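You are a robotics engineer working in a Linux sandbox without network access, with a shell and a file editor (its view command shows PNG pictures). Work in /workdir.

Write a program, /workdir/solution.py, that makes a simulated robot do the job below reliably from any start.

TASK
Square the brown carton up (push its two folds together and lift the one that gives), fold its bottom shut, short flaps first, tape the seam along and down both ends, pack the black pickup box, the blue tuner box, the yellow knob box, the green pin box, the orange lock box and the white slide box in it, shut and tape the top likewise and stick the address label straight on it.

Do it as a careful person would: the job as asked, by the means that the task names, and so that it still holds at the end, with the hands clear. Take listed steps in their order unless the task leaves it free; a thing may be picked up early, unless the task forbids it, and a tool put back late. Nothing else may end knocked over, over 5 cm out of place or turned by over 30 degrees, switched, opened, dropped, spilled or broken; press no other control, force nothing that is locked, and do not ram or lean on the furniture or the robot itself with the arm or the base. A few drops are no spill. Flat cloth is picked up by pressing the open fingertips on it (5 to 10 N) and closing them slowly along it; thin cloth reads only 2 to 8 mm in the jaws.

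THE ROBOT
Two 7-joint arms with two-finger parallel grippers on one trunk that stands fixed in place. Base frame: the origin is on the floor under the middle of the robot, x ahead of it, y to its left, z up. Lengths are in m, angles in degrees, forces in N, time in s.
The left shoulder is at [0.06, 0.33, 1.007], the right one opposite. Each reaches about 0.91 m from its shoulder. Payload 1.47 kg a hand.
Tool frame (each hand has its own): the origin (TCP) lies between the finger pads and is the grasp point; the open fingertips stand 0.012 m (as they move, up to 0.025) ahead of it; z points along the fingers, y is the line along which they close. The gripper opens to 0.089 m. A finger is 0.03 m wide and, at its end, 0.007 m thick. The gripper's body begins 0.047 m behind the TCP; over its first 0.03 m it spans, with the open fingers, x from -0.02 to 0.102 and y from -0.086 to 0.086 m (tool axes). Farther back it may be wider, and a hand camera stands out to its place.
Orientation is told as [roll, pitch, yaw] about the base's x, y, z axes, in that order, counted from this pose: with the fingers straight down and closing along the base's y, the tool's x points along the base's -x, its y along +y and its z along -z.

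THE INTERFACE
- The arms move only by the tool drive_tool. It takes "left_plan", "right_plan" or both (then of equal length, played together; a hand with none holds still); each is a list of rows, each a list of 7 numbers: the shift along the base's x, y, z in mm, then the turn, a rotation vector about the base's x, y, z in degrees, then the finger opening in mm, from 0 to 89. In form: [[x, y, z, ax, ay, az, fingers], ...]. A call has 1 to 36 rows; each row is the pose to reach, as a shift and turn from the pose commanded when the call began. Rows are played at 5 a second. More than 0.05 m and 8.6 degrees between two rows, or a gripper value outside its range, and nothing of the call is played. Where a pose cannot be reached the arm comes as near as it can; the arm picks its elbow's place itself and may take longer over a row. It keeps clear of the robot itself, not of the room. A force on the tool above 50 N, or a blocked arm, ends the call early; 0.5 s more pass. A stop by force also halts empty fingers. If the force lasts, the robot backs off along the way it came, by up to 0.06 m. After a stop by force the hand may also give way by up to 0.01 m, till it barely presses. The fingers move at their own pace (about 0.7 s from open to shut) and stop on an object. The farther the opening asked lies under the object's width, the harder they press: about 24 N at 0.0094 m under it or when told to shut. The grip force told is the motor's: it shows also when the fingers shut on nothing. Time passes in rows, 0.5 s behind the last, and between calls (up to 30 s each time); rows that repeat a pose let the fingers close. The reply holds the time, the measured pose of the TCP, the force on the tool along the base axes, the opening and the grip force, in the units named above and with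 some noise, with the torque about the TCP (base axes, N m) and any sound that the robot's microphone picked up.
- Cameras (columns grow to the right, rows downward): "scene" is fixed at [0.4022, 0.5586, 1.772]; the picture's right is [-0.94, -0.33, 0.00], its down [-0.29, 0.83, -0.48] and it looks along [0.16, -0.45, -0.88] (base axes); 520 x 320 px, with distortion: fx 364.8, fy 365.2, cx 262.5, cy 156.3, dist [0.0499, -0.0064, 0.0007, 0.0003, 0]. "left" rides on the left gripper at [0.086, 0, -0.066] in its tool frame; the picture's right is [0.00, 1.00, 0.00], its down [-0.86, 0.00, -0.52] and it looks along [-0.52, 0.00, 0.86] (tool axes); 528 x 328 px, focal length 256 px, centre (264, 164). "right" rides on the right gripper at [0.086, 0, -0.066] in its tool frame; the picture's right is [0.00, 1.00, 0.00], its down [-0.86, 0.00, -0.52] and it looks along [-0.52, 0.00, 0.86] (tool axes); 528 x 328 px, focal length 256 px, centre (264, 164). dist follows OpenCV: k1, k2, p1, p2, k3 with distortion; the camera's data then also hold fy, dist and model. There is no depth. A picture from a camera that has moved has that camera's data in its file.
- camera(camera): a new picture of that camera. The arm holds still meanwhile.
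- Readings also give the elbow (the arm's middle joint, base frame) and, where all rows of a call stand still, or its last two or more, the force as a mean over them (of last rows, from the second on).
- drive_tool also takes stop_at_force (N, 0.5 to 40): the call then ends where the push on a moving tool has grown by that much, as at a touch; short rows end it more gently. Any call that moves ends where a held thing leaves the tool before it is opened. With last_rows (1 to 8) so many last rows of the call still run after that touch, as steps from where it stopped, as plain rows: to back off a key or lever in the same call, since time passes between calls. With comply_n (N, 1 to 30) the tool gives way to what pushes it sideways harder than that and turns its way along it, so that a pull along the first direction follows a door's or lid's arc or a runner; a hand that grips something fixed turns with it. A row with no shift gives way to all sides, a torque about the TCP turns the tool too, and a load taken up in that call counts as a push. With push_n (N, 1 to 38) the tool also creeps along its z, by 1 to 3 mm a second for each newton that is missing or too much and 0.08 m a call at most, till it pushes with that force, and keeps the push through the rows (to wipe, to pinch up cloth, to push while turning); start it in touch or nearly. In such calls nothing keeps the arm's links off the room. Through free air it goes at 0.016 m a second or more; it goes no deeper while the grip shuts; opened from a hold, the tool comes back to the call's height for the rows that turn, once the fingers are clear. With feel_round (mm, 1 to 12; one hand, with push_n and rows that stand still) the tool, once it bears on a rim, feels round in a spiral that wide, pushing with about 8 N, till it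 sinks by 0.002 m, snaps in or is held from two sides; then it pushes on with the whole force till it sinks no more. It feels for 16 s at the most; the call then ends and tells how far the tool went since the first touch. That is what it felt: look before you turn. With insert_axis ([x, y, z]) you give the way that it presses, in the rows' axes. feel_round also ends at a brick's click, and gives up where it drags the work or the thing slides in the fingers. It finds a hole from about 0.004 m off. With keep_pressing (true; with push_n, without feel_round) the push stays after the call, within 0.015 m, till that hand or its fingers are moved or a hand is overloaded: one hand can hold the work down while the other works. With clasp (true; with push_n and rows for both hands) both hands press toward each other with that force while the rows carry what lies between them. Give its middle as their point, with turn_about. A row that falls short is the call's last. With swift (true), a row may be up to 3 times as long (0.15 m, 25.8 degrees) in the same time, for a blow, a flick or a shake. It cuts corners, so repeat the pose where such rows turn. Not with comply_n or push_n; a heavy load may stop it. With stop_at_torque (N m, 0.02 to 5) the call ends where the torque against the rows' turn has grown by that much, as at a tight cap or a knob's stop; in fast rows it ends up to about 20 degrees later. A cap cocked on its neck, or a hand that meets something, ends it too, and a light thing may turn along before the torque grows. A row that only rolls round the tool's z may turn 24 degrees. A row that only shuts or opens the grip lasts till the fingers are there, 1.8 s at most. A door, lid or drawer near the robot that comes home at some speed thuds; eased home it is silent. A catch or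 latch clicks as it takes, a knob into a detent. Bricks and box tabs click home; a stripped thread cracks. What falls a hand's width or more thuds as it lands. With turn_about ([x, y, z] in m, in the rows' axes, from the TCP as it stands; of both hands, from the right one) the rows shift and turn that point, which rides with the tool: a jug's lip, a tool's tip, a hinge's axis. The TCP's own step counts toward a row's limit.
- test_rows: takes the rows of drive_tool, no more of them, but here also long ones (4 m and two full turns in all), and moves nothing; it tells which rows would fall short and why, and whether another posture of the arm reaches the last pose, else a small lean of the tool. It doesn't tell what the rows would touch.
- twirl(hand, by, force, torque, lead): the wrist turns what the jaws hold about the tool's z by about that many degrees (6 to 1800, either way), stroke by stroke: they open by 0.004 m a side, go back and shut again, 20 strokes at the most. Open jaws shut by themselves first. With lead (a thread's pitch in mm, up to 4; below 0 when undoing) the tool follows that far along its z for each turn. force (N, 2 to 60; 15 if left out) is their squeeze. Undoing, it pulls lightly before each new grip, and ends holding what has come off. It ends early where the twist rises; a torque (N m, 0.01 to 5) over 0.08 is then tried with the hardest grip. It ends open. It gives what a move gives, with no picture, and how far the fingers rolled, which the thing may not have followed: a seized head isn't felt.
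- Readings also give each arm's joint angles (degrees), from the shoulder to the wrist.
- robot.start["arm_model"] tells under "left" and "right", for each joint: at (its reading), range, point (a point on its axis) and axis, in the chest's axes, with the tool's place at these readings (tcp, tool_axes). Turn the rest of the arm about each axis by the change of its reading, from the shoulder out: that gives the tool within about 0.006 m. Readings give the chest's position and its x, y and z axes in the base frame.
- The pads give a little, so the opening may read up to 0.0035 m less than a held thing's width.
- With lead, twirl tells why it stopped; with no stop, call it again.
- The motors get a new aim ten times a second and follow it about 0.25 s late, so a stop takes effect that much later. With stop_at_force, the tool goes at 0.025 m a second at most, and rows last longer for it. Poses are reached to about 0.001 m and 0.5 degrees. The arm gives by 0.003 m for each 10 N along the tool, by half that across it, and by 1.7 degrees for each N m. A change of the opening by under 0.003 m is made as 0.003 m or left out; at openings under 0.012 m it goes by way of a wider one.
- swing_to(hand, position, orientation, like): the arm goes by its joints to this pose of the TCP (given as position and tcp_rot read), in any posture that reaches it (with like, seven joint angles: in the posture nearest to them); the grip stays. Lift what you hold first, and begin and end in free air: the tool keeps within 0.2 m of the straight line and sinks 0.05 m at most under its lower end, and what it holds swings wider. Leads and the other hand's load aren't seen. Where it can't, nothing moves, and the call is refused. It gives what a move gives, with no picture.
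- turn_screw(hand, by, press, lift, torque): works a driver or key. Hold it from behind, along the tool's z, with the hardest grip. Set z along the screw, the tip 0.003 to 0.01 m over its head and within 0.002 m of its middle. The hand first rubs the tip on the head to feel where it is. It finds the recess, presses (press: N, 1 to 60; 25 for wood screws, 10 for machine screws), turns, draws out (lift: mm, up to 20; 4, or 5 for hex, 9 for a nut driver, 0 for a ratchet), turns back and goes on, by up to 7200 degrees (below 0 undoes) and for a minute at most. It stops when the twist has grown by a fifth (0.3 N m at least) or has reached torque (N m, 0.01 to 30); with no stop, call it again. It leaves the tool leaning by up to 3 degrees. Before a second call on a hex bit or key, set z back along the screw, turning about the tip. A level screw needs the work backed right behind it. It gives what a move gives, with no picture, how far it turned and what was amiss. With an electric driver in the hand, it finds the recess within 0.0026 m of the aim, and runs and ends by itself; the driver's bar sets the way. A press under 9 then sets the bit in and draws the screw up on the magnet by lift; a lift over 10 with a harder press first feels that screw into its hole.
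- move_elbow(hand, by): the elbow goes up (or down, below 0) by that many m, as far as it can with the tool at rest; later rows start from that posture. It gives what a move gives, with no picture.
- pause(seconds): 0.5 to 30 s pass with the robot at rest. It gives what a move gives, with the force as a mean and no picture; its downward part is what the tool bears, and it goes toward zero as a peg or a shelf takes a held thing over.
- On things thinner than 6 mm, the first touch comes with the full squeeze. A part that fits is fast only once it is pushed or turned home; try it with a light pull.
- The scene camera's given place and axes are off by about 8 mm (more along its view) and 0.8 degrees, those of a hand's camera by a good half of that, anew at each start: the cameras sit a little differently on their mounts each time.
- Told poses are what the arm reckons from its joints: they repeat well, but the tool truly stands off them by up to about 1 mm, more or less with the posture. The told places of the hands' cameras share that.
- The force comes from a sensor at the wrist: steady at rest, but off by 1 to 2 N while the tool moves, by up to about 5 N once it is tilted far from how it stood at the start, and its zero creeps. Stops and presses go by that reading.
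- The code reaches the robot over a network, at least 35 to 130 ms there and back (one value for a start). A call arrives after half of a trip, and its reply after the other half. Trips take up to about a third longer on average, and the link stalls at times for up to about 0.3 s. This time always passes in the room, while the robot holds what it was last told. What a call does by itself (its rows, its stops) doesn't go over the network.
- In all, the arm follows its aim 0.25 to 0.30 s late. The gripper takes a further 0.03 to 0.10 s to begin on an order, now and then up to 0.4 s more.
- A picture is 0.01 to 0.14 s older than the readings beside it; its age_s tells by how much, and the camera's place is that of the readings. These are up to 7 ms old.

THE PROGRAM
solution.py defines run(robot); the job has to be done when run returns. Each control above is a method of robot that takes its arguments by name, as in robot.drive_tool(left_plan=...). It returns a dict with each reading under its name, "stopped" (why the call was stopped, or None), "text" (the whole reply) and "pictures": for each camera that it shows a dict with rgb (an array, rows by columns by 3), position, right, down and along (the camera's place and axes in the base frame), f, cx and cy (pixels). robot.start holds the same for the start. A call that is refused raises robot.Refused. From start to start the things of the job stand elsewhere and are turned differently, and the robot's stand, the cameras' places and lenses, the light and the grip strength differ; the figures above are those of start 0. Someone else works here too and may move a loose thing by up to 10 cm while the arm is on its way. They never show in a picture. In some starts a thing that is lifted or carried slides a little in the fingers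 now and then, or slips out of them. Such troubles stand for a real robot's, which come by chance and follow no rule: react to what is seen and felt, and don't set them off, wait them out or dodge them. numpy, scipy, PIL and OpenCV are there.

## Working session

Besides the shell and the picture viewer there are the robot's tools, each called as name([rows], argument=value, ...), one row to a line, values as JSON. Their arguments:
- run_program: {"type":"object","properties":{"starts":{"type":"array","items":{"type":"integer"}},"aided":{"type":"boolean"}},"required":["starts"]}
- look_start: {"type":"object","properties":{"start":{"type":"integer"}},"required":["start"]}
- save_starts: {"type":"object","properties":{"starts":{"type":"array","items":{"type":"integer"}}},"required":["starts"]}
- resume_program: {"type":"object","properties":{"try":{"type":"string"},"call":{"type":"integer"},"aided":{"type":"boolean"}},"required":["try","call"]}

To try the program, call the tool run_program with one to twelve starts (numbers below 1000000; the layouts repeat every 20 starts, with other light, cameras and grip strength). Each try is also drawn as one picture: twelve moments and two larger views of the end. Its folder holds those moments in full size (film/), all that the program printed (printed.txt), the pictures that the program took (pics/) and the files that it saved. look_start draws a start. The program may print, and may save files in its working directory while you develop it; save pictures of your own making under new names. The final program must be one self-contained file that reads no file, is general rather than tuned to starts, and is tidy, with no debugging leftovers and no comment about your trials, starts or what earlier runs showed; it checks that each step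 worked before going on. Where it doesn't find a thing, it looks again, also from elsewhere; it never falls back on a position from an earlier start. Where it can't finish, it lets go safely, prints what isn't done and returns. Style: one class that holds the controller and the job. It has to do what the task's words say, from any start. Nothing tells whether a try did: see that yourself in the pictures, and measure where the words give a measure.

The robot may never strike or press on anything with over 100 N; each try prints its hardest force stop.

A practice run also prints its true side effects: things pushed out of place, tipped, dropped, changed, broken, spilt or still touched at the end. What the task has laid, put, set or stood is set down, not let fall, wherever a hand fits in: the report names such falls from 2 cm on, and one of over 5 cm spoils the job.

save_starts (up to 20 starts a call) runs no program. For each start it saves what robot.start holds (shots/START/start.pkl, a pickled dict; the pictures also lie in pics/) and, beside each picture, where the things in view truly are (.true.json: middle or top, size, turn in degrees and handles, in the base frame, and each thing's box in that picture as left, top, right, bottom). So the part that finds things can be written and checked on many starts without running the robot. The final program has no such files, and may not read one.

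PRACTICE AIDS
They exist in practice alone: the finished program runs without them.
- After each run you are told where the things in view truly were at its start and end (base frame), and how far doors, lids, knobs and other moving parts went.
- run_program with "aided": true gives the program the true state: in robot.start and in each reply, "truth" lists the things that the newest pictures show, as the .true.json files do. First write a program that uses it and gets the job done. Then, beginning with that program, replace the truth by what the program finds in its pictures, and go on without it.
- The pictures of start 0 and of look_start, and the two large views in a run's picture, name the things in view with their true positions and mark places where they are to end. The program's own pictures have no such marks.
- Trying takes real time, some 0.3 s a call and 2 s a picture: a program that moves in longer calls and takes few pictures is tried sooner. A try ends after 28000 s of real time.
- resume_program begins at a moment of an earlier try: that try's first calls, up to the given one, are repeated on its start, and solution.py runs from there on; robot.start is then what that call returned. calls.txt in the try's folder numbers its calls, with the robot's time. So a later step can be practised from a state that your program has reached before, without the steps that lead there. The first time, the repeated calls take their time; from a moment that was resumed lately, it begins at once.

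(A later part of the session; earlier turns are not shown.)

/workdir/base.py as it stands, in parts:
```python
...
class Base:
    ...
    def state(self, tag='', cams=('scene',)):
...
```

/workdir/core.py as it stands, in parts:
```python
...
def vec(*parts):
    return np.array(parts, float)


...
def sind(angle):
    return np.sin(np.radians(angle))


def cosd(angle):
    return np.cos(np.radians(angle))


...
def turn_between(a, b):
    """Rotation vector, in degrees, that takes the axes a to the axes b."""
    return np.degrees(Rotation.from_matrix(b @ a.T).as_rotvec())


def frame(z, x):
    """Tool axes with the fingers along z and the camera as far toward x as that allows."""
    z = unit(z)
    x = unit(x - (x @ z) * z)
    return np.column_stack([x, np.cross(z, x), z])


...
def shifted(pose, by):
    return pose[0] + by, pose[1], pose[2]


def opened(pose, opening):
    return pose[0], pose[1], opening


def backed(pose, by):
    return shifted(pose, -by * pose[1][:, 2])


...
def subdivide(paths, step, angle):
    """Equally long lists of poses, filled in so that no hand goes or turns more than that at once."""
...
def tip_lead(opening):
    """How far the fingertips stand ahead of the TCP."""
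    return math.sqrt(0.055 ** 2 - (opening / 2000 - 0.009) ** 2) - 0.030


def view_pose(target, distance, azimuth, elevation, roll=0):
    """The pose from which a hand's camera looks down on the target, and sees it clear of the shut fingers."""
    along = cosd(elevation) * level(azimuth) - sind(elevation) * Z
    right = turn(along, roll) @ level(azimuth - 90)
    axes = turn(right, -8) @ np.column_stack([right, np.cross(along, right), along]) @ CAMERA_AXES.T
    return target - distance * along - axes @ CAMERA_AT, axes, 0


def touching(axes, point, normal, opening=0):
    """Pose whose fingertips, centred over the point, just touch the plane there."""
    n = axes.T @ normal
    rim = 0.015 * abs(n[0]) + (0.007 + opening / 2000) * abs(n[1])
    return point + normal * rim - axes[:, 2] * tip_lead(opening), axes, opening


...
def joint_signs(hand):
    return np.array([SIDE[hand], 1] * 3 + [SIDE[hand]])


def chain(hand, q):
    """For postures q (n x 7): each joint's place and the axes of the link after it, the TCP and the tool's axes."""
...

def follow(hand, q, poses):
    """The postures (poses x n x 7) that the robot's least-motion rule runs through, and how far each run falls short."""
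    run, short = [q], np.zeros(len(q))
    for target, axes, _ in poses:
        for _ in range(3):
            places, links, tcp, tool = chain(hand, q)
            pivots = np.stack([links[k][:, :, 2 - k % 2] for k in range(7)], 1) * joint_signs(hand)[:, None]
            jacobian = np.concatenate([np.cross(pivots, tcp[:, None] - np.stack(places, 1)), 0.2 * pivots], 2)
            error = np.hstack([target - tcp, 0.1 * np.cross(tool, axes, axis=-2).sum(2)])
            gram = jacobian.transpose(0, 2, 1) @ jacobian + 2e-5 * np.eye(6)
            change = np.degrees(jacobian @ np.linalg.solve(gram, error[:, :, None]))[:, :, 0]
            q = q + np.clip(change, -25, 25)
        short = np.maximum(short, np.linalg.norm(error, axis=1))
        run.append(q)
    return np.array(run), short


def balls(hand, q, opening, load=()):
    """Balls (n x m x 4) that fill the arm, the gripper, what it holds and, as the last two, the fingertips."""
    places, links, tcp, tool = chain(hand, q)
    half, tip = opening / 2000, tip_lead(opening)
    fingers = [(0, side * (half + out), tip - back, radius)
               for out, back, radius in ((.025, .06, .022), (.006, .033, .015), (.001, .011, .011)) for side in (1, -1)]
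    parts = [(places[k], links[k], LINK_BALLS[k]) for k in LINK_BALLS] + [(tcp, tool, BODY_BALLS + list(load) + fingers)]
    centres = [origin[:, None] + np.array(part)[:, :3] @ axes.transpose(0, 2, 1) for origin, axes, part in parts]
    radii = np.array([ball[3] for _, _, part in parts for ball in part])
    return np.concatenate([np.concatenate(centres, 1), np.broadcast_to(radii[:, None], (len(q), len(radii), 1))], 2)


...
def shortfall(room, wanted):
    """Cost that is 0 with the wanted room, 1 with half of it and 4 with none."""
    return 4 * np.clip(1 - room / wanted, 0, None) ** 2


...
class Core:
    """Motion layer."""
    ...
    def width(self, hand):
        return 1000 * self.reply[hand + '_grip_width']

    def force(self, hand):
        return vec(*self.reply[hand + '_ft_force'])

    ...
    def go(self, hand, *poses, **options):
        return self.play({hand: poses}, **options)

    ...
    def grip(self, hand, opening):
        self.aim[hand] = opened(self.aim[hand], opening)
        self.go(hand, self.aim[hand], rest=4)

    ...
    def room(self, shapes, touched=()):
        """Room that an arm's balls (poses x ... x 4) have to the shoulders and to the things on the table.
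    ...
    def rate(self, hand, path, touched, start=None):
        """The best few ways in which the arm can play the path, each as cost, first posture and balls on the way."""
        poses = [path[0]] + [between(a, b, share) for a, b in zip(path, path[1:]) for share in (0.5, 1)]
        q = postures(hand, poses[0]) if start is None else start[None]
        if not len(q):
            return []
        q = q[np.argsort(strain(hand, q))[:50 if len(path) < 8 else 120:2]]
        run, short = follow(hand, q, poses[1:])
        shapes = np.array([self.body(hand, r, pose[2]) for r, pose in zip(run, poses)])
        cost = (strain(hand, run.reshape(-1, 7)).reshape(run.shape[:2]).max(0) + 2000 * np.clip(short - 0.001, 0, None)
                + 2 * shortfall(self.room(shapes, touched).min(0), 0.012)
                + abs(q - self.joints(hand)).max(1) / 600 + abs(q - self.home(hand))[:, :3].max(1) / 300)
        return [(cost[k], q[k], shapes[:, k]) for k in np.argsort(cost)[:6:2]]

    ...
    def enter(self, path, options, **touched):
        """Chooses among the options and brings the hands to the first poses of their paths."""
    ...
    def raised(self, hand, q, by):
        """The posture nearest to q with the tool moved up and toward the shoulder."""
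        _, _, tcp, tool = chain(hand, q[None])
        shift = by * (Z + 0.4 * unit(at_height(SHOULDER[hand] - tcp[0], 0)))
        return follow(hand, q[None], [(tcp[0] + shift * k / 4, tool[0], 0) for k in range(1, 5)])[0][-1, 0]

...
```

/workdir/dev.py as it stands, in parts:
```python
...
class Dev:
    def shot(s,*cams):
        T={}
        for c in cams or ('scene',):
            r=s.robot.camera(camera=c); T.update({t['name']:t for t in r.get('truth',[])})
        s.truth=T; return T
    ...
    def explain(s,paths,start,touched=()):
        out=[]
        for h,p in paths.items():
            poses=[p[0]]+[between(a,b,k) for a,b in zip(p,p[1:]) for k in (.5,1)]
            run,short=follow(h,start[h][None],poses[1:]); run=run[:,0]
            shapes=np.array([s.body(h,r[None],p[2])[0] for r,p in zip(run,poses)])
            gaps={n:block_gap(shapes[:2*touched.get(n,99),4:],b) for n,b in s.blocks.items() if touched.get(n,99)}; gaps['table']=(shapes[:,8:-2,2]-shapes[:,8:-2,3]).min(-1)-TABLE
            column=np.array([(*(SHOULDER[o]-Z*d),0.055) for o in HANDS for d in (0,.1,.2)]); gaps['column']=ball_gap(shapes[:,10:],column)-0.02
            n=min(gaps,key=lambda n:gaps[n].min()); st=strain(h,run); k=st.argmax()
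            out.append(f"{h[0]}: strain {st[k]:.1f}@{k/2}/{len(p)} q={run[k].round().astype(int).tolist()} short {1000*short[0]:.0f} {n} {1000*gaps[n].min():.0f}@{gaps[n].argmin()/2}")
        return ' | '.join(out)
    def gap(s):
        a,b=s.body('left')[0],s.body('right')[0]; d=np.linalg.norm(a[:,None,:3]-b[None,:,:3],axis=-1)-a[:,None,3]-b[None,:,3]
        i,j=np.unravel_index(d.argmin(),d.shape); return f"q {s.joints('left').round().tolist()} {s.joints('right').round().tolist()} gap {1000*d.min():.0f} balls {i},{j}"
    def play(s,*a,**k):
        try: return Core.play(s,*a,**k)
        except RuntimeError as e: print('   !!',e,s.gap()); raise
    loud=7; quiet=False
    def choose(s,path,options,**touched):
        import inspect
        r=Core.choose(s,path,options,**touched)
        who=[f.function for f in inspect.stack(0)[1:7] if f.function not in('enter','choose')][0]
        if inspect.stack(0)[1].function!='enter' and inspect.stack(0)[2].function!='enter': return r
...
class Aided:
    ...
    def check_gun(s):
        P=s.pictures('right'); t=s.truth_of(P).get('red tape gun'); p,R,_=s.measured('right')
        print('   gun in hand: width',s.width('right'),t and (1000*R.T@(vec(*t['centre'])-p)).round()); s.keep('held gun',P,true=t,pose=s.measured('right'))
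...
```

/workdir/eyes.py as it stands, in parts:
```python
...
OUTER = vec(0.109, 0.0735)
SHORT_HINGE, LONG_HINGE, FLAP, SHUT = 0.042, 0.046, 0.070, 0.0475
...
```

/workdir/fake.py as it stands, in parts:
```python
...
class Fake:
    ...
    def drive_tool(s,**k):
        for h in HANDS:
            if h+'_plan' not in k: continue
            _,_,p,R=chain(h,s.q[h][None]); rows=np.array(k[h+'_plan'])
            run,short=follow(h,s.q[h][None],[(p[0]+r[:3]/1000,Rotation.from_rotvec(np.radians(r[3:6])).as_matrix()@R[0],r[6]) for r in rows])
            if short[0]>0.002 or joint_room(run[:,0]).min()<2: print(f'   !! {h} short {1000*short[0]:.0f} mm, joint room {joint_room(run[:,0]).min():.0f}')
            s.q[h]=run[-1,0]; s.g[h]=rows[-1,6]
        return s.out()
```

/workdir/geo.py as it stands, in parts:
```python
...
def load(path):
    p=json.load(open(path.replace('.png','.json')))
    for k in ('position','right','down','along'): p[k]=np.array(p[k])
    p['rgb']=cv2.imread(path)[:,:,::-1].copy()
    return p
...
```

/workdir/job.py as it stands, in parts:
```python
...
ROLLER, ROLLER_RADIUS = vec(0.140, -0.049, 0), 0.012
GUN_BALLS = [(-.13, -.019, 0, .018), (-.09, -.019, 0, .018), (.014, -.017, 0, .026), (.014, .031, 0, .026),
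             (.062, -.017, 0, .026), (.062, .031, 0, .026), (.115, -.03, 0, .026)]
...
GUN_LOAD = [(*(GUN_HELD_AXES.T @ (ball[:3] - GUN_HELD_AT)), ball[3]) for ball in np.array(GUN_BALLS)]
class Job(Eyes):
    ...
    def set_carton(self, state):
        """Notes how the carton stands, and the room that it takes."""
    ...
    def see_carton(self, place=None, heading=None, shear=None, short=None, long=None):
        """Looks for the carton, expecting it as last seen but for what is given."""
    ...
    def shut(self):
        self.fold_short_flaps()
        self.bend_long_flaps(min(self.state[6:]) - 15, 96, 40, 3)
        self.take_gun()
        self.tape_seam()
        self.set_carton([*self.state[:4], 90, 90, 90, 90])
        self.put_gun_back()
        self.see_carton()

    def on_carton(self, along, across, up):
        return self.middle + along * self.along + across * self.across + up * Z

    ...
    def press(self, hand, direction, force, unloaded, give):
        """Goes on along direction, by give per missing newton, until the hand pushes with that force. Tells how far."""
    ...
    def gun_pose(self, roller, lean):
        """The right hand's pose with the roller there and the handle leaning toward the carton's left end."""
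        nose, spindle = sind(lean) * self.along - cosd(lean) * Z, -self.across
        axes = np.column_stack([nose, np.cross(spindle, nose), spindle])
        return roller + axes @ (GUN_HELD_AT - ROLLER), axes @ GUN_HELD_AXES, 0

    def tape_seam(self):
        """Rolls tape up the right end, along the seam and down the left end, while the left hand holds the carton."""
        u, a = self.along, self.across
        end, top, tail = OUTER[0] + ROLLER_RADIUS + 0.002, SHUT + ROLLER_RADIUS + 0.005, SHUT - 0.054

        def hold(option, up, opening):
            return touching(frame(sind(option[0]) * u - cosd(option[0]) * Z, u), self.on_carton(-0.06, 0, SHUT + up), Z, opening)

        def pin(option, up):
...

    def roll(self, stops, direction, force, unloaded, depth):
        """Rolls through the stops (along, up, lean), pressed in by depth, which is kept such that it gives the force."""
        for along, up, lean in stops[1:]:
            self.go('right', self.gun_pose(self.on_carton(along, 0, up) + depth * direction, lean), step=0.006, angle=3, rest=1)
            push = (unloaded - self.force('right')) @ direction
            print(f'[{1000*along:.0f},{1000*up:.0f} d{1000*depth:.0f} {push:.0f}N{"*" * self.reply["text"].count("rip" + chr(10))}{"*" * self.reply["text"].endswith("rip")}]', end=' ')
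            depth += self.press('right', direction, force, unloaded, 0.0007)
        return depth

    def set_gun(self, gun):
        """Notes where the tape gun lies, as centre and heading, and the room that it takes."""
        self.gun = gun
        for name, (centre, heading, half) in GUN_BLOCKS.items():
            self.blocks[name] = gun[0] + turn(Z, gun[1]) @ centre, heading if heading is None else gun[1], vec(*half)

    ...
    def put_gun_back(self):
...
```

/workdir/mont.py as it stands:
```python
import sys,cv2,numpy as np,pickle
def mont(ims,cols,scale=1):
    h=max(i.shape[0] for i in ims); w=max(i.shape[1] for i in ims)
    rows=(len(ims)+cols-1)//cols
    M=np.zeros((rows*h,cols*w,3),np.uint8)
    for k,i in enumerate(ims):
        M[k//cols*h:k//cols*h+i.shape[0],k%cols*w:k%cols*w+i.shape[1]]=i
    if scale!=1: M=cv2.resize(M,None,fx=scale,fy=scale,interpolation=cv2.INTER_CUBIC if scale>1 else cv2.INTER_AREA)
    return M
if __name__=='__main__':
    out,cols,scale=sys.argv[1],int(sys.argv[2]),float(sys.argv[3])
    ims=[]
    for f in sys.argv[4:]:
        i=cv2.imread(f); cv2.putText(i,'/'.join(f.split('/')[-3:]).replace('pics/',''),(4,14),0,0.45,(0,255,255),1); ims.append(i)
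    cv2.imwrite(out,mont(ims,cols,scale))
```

```bash
cd /workdir && python - <<'EOF'
s=open('core.py').read()
a=s.index("def follow("); b=s.index("def balls(")
s=s[:a]+'''def follow(hand, q, poses):
    """The postures (poses x n x 7) that the robot's least-motion rule runs through, and how far each run falls short."""
    run, short = [q], np.zeros(len(q))
    for a, b in zip(poses, poses[1:]):
        for target, axes, _ in subdivide({hand: [a, b]}, 0.025, 7)[hand] + [b]:
            places, links, tcp, tool = chain(hand, q)
            pivots = np.stack([links[k][:, :, 2 - k % 2] for k in range(7)], 1) * joint_signs(hand)[:, None]
            jacobian = np.concatenate([np.cross(pivots, tcp[:, None] - np.stack(places, 1)), 0.2 * pivots], 2)
            error = np.hstack([target - tcp, 0.1 * np.cross(tool, axes, axis=-2).sum(2)])
            gram = jacobian.transpose(0, 2, 1) @ jacobian + 2e-5 * np.eye(6)
            change = np.degrees(jacobian @ np.linalg.solve(gram, error[:, :, None]))[:, :, 0]
            q = q + np.clip(change, -25, 25)
        short = np.maximum(short, np.linalg.norm(b[0] - chain(hand, q)[2], axis=1))
        run.append(q)
    return np.array(run), short


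'''+s[b:]
s=s.replace("""        run, short = follow(hand, q, poses[1:])
""","""        run, short = follow(hand, q, poses)
        strides = [3 + np.linalg.norm(b[0] - a[0]) / 0.004 + np.linalg.norm(turn_between(a[1], b[1])) for a, b in zip(poses, poses[1:])]
        haste = (abs(np.diff(run, axis=0)).max(2) / np.reshape(strides, (-1, 1))).max(0, initial=0)
""")
s=s.replace("""                + 2 * shortfall(self.room(shapes, touched).min(0), 0.012)
""","""                + 2 * shortfall(self.room(shapes, touched).min(0), 0.012) + 4 * np.clip(haste - 1.2, 0, None)
""")
s=s.replace("[(tcp[0] + shift * k / 4, tool[0], 0) for k in range(1, 5)])[0][-1, 0]","[(tcp[0], tool[0], 0), (tcp[0] + shift, tool[0], 0)])[0][-1, 0]")
open('core.py','w').write(s)
s=open('dev.py').read()
s=s.replace("follow(h,start[h][None],poses[1:])","follow(h,start[h][None],poses)")
s=s.replace("""        try: return Core.play(s,*a,**k)
        except RuntimeError as e: print('   !!',e,s.gap()); raise
""","""        try: return Core.play(s,*a,**k)
        except RuntimeError as e: print('   !!',e,s.gap()); raise
        finally:
            odd=[l for l in s.reply['text'].split('\\n') if l and not l.startswith(('left_','right_','chest','clock','heard: rip')) and 'allow a turn' not in l and 'as much as was asked' not in l]
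            if odd: print('   text:',odd)
""")
open('dev.py','w').write(s)
s=open('fake.py').read()
s=s.replace("[(p[0]+r[:3]/1000,","[(p[0],R[0],0)]+[(p[0]+r[:3]/1000,")
open('fake.py','w').write(s)

s=open('job.py').read()
a=s.index("    def tape_seam(self):"); b=s.index("    def roll(self")
s=s[:a]+'''    def roller_poses(self, stops, lean):
        return [self.gun_pose(self.on_carton(along, 0, up), lean) for along, up in stops]

    def tape_right_end(self):
        """Rolls tape up the right end and onto the seam, while the left hand holds the long flaps down."""
        u = self.along

        def hold(option, up, opening=40):
            tilt, camera = option
            return touching(frame(sind(tilt) * u - cosd(tilt) * Z, camera * u), self.on_carton(-0.065, 0, SHUT + up), Z, opening)

        def path(hand, option):
            if hand == 'left':
                return [hold(option, 0.08, 60), *[hold(option, 0)] * 3, hold(option, 0.06)]
            return self.roller_poses([(END + 0.04, TAIL + 0.06), (END, TAIL), (END, TOP), (0.03, TOP), (0.04, TOP + 0.05)], 0)

        option = self.enter(path, {'left': [(tilt, camera) for camera in (1, -1) for tilt in (30, 40, 20)], 'right': [0]}, carton=0, flaps=0)['left']
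        self.check_gun()
        self.go('left', hold(option, 0.05, 60), rest=2)
        bare = self.force('left')
        self.go('left', hold(option, -0.002), step=0.005)
        self.press('left', -Z, 11, bare, 0.0005)
        self.go('right', *self.roller_poses([(END + 0.02, TAIL)], 0), step=0.015, rest=2)
        unloaded = self.force('right')
        self.go('right', *self.roller_poses([(END, TAIL)], 0), step=0.006)
        depth = self.roll((END, TAIL), (END, SHUT - 0.005), 0, -u, 5.5, unloaded, self.press('right', -u, 5.5, unloaded, 0.0015))
        corner = [(END - depth, SHUT + 0.004), (OUTER[0] - 0.002, SHUT + 0.013), (OUTER[0] - 0.005, TOP + 0.003), (OUTER[0] - 0.007, TOP)]
        self.go('right', *self.roller_poses(corner, 0), step=0.003)
        self.roll(corner[-1], (0.03, TOP), 0, -Z, 8, unloaded, self.press('right', -Z, 8, unloaded, 0.0005))
        self.play({'left': path('left', option)[-1:], 'right': path('right', 0)[-1:]}, step=0.015)

    def tape_left_end(self):
        """Rolls tape on along the seam and down the left end, while the left hand pins the carton to the table."""
        u, a = self.along, self.across

        def pin(option, up):
            along, *slant = option
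            return touching(frame(slant[0] * u - slant[1] * a - Z, a), self.on_carton(along, 0.06, SHUT + up), Z)

        def path(hand, option):
            if hand == 'left':
                return [pin(option, 0.05), *[pin(option, 0)] * 5]
            return self.roller_poses([(0.045, TOP + 0.04), (0.045, TOP), (-END, TOP), (-END, TAIL), (-END - 0.02, TAIL), (-END - 0.02, TOP + 0.04)], option)

        pins = [(along, *slant) for along in (-0.06, -0.01) for slant in ((0.5, 0.7), (0.7, 0.5), (0.3, 0.7), (1, 0.3), (0.8, 0.9))]
        chosen = self.enter(path, {'left': pins, 'right': [60, 55, 65]}, carton=0, flaps=0)
        lean = chosen['right']
        self.check_gun()
        self.play({'left': [pin(chosen['left'], 0.012)], 'right': self.roller_poses([(0.045, TOP + 0.012)], lean)}, step=0.015, rest=2)
        bare, unloaded = self.force('left'), self.force('right')
        self.play({'left': [pin(chosen['left'], -0.003)], 'right': self.roller_poses([(0.045, TOP - 0.005)], lean)}, step=0.004)
        self.press('left', -Z, 15, bare, 0.0005)
        depth = self.roll((0.045, TOP), (-OUTER[0], TOP), lean, -Z, 6, unloaded, 0.005 + self.press('right', -Z, 6, unloaded, 0.0012))
        corner = [(-OUTER[0] - (END - OUTER[0] - 0.005) * sind(angle), SHUT + (TOP - SHUT - depth) * cosd(angle)) for angle in (30, 60, 90)]
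        self.go('right', *self.roller_poses(corner + [(0.005 - END, SHUT - 0.008)], lean), step=0.004)
        self.roll((-END, SHUT - 0.008), (-END, TAIL), lean, u, 6, unloaded, 0.005 + self.press('right', u, 6, unloaded, 0.0008))
        self.go('right', *path('right', lean)[-2:], step=0.012)
        self.go('left', pin(chosen['left'], 0.05), step=0.015)

'''+s[b:]
a=s.index("    def roll(self"); b=s.index("    def set_gun(")
s=s[:a]+'''    def roll(self, first, last, lean, direction, force, unloaded, depth):
        """Rolls from first to last (along, up), pressed in by depth, which is kept such that it gives the force."""
        for along, up in np.linspace(first, last, math.ceil(math.dist(first, last) / 0.026) + 1)[1:]:
            self.go('right', self.gun_pose(self.on_carton(along, 0, up) + depth * direction, lean), step=0.006, rest=1)
            push = (unloaded - self.force('right')) @ direction
            print(f'[{1000*along:.0f},{1000*up:.0f} d{1000*depth:.0f} {push:.0f}N{"*" * ("heard: rip" in self.reply["text"])}]', end=' ')
            depth += self.press('right', direction, force, unloaded, 0.0007)
        return depth

'''+s[b:]
s=s.replace("""        self.tape_seam()
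        self.set_carton([*self.state[:4], 90, 90, 90, 90])
""","""        self.tape_right_end()
        self.set_carton([*self.state[:4], 90, 90, 90, 90])
        self.tape_left_end()
""")
s=s.replace("GUN_BALLS = [","""# Where the roller's axle passes the carton: beyond its ends, over its top, and at the tape's tails.
END, TOP, TAIL = OUTER[0] + ROLLER_RADIUS + 0.002, SHUT + ROLLER_RADIUS + 0.005, SHUT - 0.054
GUN_BALLS = [""")
open('job.py','w').write(s)
EOF
export OMP_NUM_THREADS=1; time python dry.py
```

```text
 0 
 1 lay9=5
 2 
 3 squ0=16
 4 
 5 lay9=6
 6 squ0=15 lay9=5 !!
 7 car16=6
 8 
 9 lay9=6
10 
11 squ0=46 FAIL
12 lay9=8
13 
14 squ0=16
15 
16 
17 
18 
19 
real	1m12.207s
user	2m21.213s
sys	0m0.506s
```

```bash
cd /workdir && cat > solution.py <<'EOF'
import sys; sys.path.insert(0,'/workdir')
from job import *
from dev import Dev,Aided
class J(Aided,Dev,Job):
    quiet=False
def run(robot):
    s=J(robot); s.lying,s.taped=False,True; s.set_carton([.536,-.147,-64.3,90,88,88,47,49]); s.busy={'right'}; s.load['right']=GUN_LOAD; s.aim['right']=opened(s.aim['right'],0)
    s.gun=vec(.598,-.423,.879),10; s.blocks['feeder']=vec(.773,.039,.891),0,vec(.06,.06,.041)
    s.tape_right_end(); s.set_carton([*s.state[:4], 90, 90, 90, 90]); s.tape_left_end(); print(s.gap())
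    s.put_gun_back(); s.see_carton()
EOF
```

```text
(no output)
```

resume_program(try="runs/068_start0", call=711, aided=true)

```text
start 0: the program ran to its end; ended at 1184 s after 91 calls; force stops 0; side effects: none; picture: runs/072_start0/film.png
truly, at the start (base frame, m): brown carton middle [0.517, -0.08, 0.852], turned -62.0 degrees; black pickup box middle [0.469, 0.255, 0.866], turned -174.0 degrees; brown carton inside top [0.482, -0.099, 0.923], turned -62.0 degrees; blue tuner box middle [0.467, 0.383, 0.865], turned -179.0 degrees; yellow knob box middle [0.62, 0.334, 0.863], turned 26.0 degrees; green pin box middle [0.602, 0.229, 0.861], turned -17.0 degrees; orange lock box middle [0.621, 0.158, 0.863], turned -105.0 degrees; white slide box middle [0.532, 0.122, 0.865], turned 39.0 degrees; address label middle [0.72, 0.039, 0.932], turned -90.0 degrees; brown carton left bottom flap middle [0.432, -0.086, 0.858], turned to 0.0 degrees (shut 90.0, open 0.0); brown carton front bottom flap middle [0.445, -0.119, 0.852], turned to 0.0 degrees (shut 90.0, open 0.0); brown carton left wall middle [0.5, -0.049, 0.858], turned to 2.0 degrees (shut 90.0, open 0.0); brown carton back bottom flap middle [0.511, -0.242, 0.861], turned to 0.0 degrees (shut 90.0, open 0.0); brown carton left top flap middle [0.568, -0.013, 0.858], turned to 0.0 degrees (shut 90.0, open 0.0); brown carton back wall middle [0.583, -0.204, 0.861], turned to 178.0 degrees (shut 90.0, open 0.0); brown carton front top flap middle [0.588, -0.042, 0.852], turned to 0.0 degrees (shut 90.0, open 0.0)
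truly, at the end (base frame, m): brown carton middle [0.601, -0.116, 0.9], turned -64.0 degrees; address label middle [0.72, 0.039, 0.932], turned -90.0 degrees; brown carton left top flap middle [0.504, -0.084, 0.94], turned to 89.9 degrees (shut 90.0, open 0.0); brown carton back top flap middle [0.503, -0.164, 0.944], turned to 90.2 degrees (shut 90.0, open 0.0); brown carton left wall middle [0.489, -0.052, 0.899], turned to 89.8 degrees (shut 90.0, open 0.0); brown carton back wall middle [0.472, -0.179, 0.897], turned to 90.2 degrees (shut 90.0, open 0.0); brown carton right top flap middle [0.567, -0.212, 0.94], turned to 89.9 degrees (shut 90.0, open 0.0); brown carton front top flap middle [0.568, -0.132, 0.945], turned to 90.2 degrees (shut 90.0, open 0.0); red tape gun middle [0.6, -0.424, 0.879], turned 10.0 degrees; label feeder middle [0.773, 0.039, 0.893], turned -90.0 degrees
truly, parts that move: brown carton left bottom flap turns from 90 (shut) to 0 (open) degrees: 0 at the start, 0 to 0 on the way, 0 at the end; brown carton front bottom flap turns from 90 (shut) to 0 (open) degrees: 0 at the start, 0 to 0 on the way, 0 at the end; brown carton left wall turns from 90 (shut) to 0 (open) degrees: 2 at the start, 2 to 89.8 on the way, 89.8 at the end; brown carton back bottom flap turns from 90 (shut) to 0 (open) degrees: 0 at the start, 0 to 0 on the way, 0 at the end; brown carton left top flap turns from 90 (shut) to 0 (open) degrees: 0 at the start, 0 to 90 on the way, 89.9 at the end; brown carton back wall turns from 90 (shut) to 0 (open) degrees: 178 at the start, 90.2 to 178 on the way, 90.2 at the end; brown carton front top flap turns from 90 (shut) to 0 (open) degrees: 0 at the start, 0 to 90.3 on the way, 90.2 at the end; brown carton back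 top flap turns from 90 (shut) to 0 (open) degrees: 47.5 at the start, 47.5 to 90.3 on the way, 90.2 at the end
   tape_right_end: [(30, 1), 0] cost 1.3 L 0.4 R 0.8 gap 51
   gun in hand: width 21.9 [ 38. -17.  38.]
[123,18 d9 4N*] [123,42 d11 5N*] [78,64 d4 8N*] [54,64 d4 7N*] [30,64 d4 7N*]    tape_left_end: [(-0.06, 0.5, 0.7), 55] cost 1.6 L 0.4 R 1.0 gap 36
   gun in hand: width 21.9 [ 38. -17.  39.]
[19,64 d7 5N*] [-6,64 d7 5N*] [-32,64 d8 6N*] [-58,64 d8 5N*] [-83,64 d8 6N*] [-109,64 d8 6N*] [-123,16 d10 5N*] [-123,-6 d11 5N*]    text: ['heard: snap']
q [-4.0, 41.0, 44.0, 69.0, 14.0, 77.0, 46.0] [46.0, 9.0, 29.0, 100.0, -71.0, 84.0, -137.0] gap 26 balls 5,13
   put_gun_back: [0] cost 0.4 L 0.0 R 0.4 gap 292
   look: [(25, 50, -90), (0, 50, -90)] cost 1.0 L 0.5 R 0.5 gap 206
  carton t=1184 [ 0.536 -0.148] [-64.   90.2  89.9  89.9  90.2  90.2] off [-0. -1.] 0.3 resid 2.5
```

```bash
cd /workdir && tail -3 runs/072_start0/calls.txt; ls runs/072_start0/pics | tail -4; python mont.py v/a.png 2 1.2 $(ls runs/072_start0/pics/*.png | tail -3 | head -2); grep -l snap runs/*/printed.txt
```

```text
800 1183.5 s camera
801 1183.6 s camera
802 1183.6 s camera
864_right.json
864_right.png
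865_scene.json
865_scene.png
runs/072_start0/printed.txt
```

View /workdir/v/a.png

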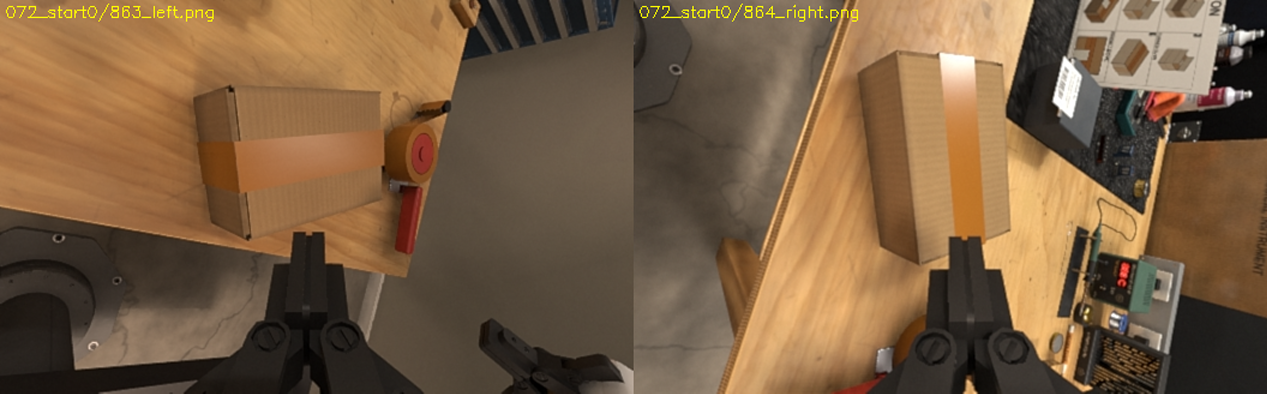

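```bash
cd /workdir; cat runs/061_start*/solution.py; cat runs/061_start*/printed.txt | cut -c1-200 | tail -12; ls runs | tail -22 | tr '\n' ' '
```

```text
import sys; sys.path.insert(0,'/workdir')
from job import *
from dev import Dev,layout
class J(Dev,Job): quiet=True
def run(robot):
    s=J(robot); T={t['name']:t for t in robot.start['truth']}; L=vec(*T['address label']['centre'])
    for b in BOXES:
        t=[T[k] for k in T if k.startswith(b+' ')][0]; s.blocks[b]=(vec(*t['centre']),t['yaw'],vec(*t['size'])/2)
    s.blocks['feeder']=(at_height(L+vec(.053,0,0),.891),0,vec(.06,.06,.04)); s.blocks['gun']=(at_height(L+vec(-.12,-.46,0),.879),3,vec(.17,.08,.029))
    s.play({h:[opened(s.aim[h],0)] for h in HANDS},rest=4)
    H='left'
    def look(tag):
        T=s.shot('right'); t=T.get('address label',{}); print(tag,t.get('centre'),t.get('tilt'),t.get('foot_top_z'),'fd',T.get('label feeder',{}).get('centre'),'F',(s.force(H)-F0).round(1),s.width(H),[l for l in s.reply['text'].split('\n') if not l.startswith(('left','right','chest','clock'))])
    def pinch(side,opening=0,tilt=0,depth=.019):
        z=cosd(tilt)*X-sind(tilt)*Z
        return L-.01*X-z*(.02-depth+tip_lead(0)),frame(z,side*Y),opening
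    def path(h,o):
        if h==H: return [backed(pinch(o,24),.05),pinch(o,24)]
        return [view_pose(L-.01*X,.26,90,25,o)]
    o=s.enter(path,{H:[1,-1],'right':[90,-90,0,180]},feeder=0)[H]
    s.go(H,pinch(o,24),step=.01,rest=2); F0=s.force(H)
    for depth in (.021,.023,.0245):
        s.go(H,pinch(o,16,0,depth),rest=1); s.grip(H,0); look(f'shut {depth}'); p=s.aim[H]
        s.go(H,shifted(p,vec(-.003,0,.003)),rest=2); look('pull')
        if np.linalg.norm(s.force(H)-F0)<3.5: s.shift(H,vec(-.03,0,.03),step=.005); look('off'); break
        s.go(H,p); s.grip(H,16)
shut 0.021 [0.62, -0.011, 0.932] 0 [0.931, 0.932] fd [0.673, -0.011, 0.893] F [ 1.  -0.2  0. ] 0.4 []
pull [0.619, -0.011, 0.932] 0 [0.931, 0.932] fd [0.672, -0.011, 0.893] F [ 7.5 -3.  -7. ] 0.4 []
shut 0.023 [0.619, -0.011, 0.932] 0 [0.931, 0.932] fd [0.672, -0.011, 0.893] F [-1.2  0.8 -0.1] 0.4 []
pull [0.619, -0.01, 0.932] 0 [0.931, 0.932] fd [0.672, -0.011, 0.893] F [ 6.7 -2.  -6.5] 0.4 []
shut 0.0245 [0.619, -0.01, 0.931] 0 [0.931, 0.932] fd [0.672, -0.011, 0.893] F [ 0.8 -0.5 -9.7] 3.6 []
pull [0.618, -0.009, 0.933] 1 [0.933, 0.934] fd [0.671, -0.01, 0.895] F [  5.3  -0.1 -14.5] 3.6 []
055_start19 055_start7 056_start19 057_start19 058_start14 059_start19 060_start19 061_start19 062_start0 063_start0 064_start0 065_start0 065_start3 066_start0 066_start3 067_start0 068_start0 068_start11 069_start0 070_start0 071_start0 072_start0 
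```

```bash
cd /workdir && cat > solution.py <<'EOF'
import sys; sys.path.insert(0,'/workdir')
from job import *
from dev import Dev,Aided
class J(Aided,Dev,Job): quiet=True
def run(robot):
    s=J(robot); s.lying,s.taped=False,True; s.set_carton([.536,-.148,-64,90,90,90,90,90]); L=vec(.72,.039,.932)
    s.set_gun((vec(.598,-.423,.879),10)); s.blocks['feeder']=vec(.773,.039,.891),0,vec(.06,.06,.041)
    H='left'
    def look(tag):
        F=(s.force(H)-F0).round(1); T=s.shot('right'); t=T.get('address label',{}); print(tag,t.get('centre'),t.get('tilt'),'fd',T.get('label feeder',{}).get('centre'),'F',F,s.width(H)); return np.linalg.norm(F)
    def pinch(side,opening=0,tilt=12,depth=.016):
        z=cosd(tilt)*X-sind(tilt)*Z
        return L-.01*X-z*(.02-depth+tip_lead(0)),frame(z,side*Y),opening
    def path(h,o):
        if h==H: return [backed(pinch(o,24),.05),pinch(o,24)]
        return [view_pose(L-.01*X,.26,90,35,o)]
    o=s.enter(path,{H:[1,-1],'right':[90,-90,0,180]},feeder=0)[H]
    s.go(H,pinch(o,24),step=.01,rest=2); F0=s.force(H)
    s.grip(H,0); look('shut'); p=s.aim[H]
    for name,d in (('out',vec(-.003,0,0)),('up45',vec(-.003,0,.003)),('up',vec(0,0,.005)),('down',vec(-.003,0,-.004)),('down2',vec(-.002,0,-.010))):
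        s.go(H,shifted(p,d),rest=2); f=look(name)
        s.go(H,p,rest=1)
EOF
```

```text
(no output)
```

resume_program(try="runs/072_start0", call=802, aided=true)

```text
start 0: the program ran to its end; ended at 1211 s after 25 calls; force stops 0; side effects: sh label is still touched; picture: runs/073_start0/film.png
truly, at the start (base frame, m): brown carton middle [0.517, -0.08, 0.852], turned -62.0 degrees; black pickup box middle [0.469, 0.255, 0.866], turned -174.0 degrees; brown carton inside top [0.482, -0.099, 0.923], turned -62.0 degrees; blue tuner box middle [0.467, 0.383, 0.865], turned -179.0 degrees; yellow knob box middle [0.62, 0.334, 0.863], turned 26.0 degrees; green pin box middle [0.602, 0.229, 0.861], turned -17.0 degrees; orange lock box middle [0.621, 0.158, 0.863], turned -105.0 degrees; white slide box middle [0.532, 0.122, 0.865], turned 39.0 degrees; address label middle [0.72, 0.039, 0.932], turned -90.0 degrees; brown carton left bottom flap middle [0.432, -0.086, 0.858], turned to 0.0 degrees (shut 90.0, open 0.0); brown carton front bottom flap middle [0.445, -0.119, 0.852], turned to 0.0 degrees (shut 90.0, open 0.0); brown carton left wall middle [0.5, -0.049, 0.858], turned to 2.0 degrees (shut 90.0, open 0.0); brown carton back bottom flap middle [0.511, -0.242, 0.861], turned to 0.0 degrees (shut 90.0, open 0.0); brown carton left top flap middle [0.568, -0.013, 0.858], turned to 0.0 degrees (shut 90.0, open 0.0); brown carton back wall middle [0.583, -0.204, 0.861], turned to 178.0 degrees (shut 90.0, open 0.0); brown carton front top flap middle [0.588, -0.042, 0.852], turned to 0.0 degrees (shut 90.0, open 0.0)
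truly, at the end (base frame, m): brown carton middle [0.601, -0.116, 0.9], turned -64.0 degrees; black pickup box middle [0.503, -0.133, 0.873], turned -155.0 degrees; blue tuner box middle [0.531, -0.183, 0.872], turned -152.0 degrees; yellow knob box middle [0.575, -0.128, 0.868], turned -64.0 degrees; green pin box middle [0.539, -0.145, 0.899], turned -64.0 degrees; orange lock box middle [0.501, -0.166, 0.9], turned 116.0 degrees; address label middle [0.72, 0.039, 0.934], turned -90.0 degrees; label feeder middle [0.773, 0.039, 0.893], turned -90.0 degrees; brown carton front top flap middle [0.568, -0.132, 0.945], turned to 90.2 degrees (shut 90.0, open 0.0); brown carton right top flap middle [0.567, -0.212, 0.94], turned to 89.9 degrees (shut 90.0, open 0.0); brown carton left top flap middle [0.504, -0.084, 0.94], turned to 89.9 degrees (shut 90.0, open 0.0); brown carton back top flap middle [0.503, -0.164, 0.944], turned to 90.2 degrees (shut 90.0, open 0.0); brown carton left wall middle [0.489, -0.052, 0.899], turned to 89.8 degrees (shut 90.0, open 0.0); brown carton right bottom flap middle [0.568, -0.211, 0.857], turned to 89.6 degrees (shut 90.0, open 0.0); brown carton back wall middle [0.472, -0.179, 0.897], turned to 90.2 degrees (shut 90.0, open 0.0); carton leaflet middle [0.881, 0.278, 0.963], turned -90.0 degrees
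truly, parts that move: brown carton left bottom flap turns from 90 (shut) to 0 (open) degrees: 0 at the start, 0 to 0 on the way, 0 at the end; brown carton front bottom flap turns from 90 (shut) to 0 (open) degrees: 0 at the start, 0 to 0 on the way, 0 at the end; brown carton left wall turns from 90 (shut) to 0 (open) degrees: 2 at the start, 2 to 89.8 on the way, 89.8 at the end; brown carton back bottom flap turns from 90 (shut) to 0 (open) degrees: 0 at the start, 0 to 0 on the way, 0 at the end; brown carton left top flap turns from 90 (shut) to 0 (open) degrees: 0 at the start, 0 to 90 on the way, 89.9 at the end; brown carton back wall turns from 90 (shut) to 0 (open) degrees: 178 at the start, 90.2 to 178 on the way, 90.2 at the end; brown carton front top flap turns from 90 (shut) to 0 (open) degrees: 0 at the start, 0 to 90.3 on the way, 90.2 at the end; brown carton back top flap turns from 90 (shut) to 0 (open) degrees: 47.5 at the start, 47.5 to 90.3 on the way, 90.2 at the end
shut [0.72, 0.039, 0.934] 0 fd [0.773, 0.039, 0.893] F [ 0.5 -0.7 -0.2] 0.3
out [0.72, 0.039, 0.934] 0 fd [0.773, 0.039, 0.893] F [ 7.2 -0.3 -0.1] 0.3
up45 [0.72, 0.039, 0.934] 0 fd [0.773, 0.039, 0.893] F [ 7.2 -0.3 -3.9] 0.3
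up [0.722, 0.039, 0.936] 1 fd [0.774, 0.039, 0.895] F [  2.7   0.7 -11.7] 0.3
down [0.72, 0.039, 0.934] 0 fd [0.773, 0.039, 0.893] F [ 3.9  0.4 -6.1] 0.3
down2 [0.72, 0.039, 0.933] 0 fd [0.773, 0.039, 0.893] F [1.6 0.4 3.3] 0.3
```

```bash
cd /workdir; python - <<'EOF'
import glob,cv2,numpy as np
F=sorted(glob.glob('runs/073_start0/pics/*right.png'))[-6:]
ims=[cv2.resize(cv2.imread(f)[60:230,170:400],None,fx=2,fy=2,interpolation=cv2.INTER_CUBIC) for f in F]
cv2.imwrite('v/a.png',np.vstack([np.hstack(ims[:3]),np.hstack(ims[3:])]))
EOF
```

```text
(no output)
```

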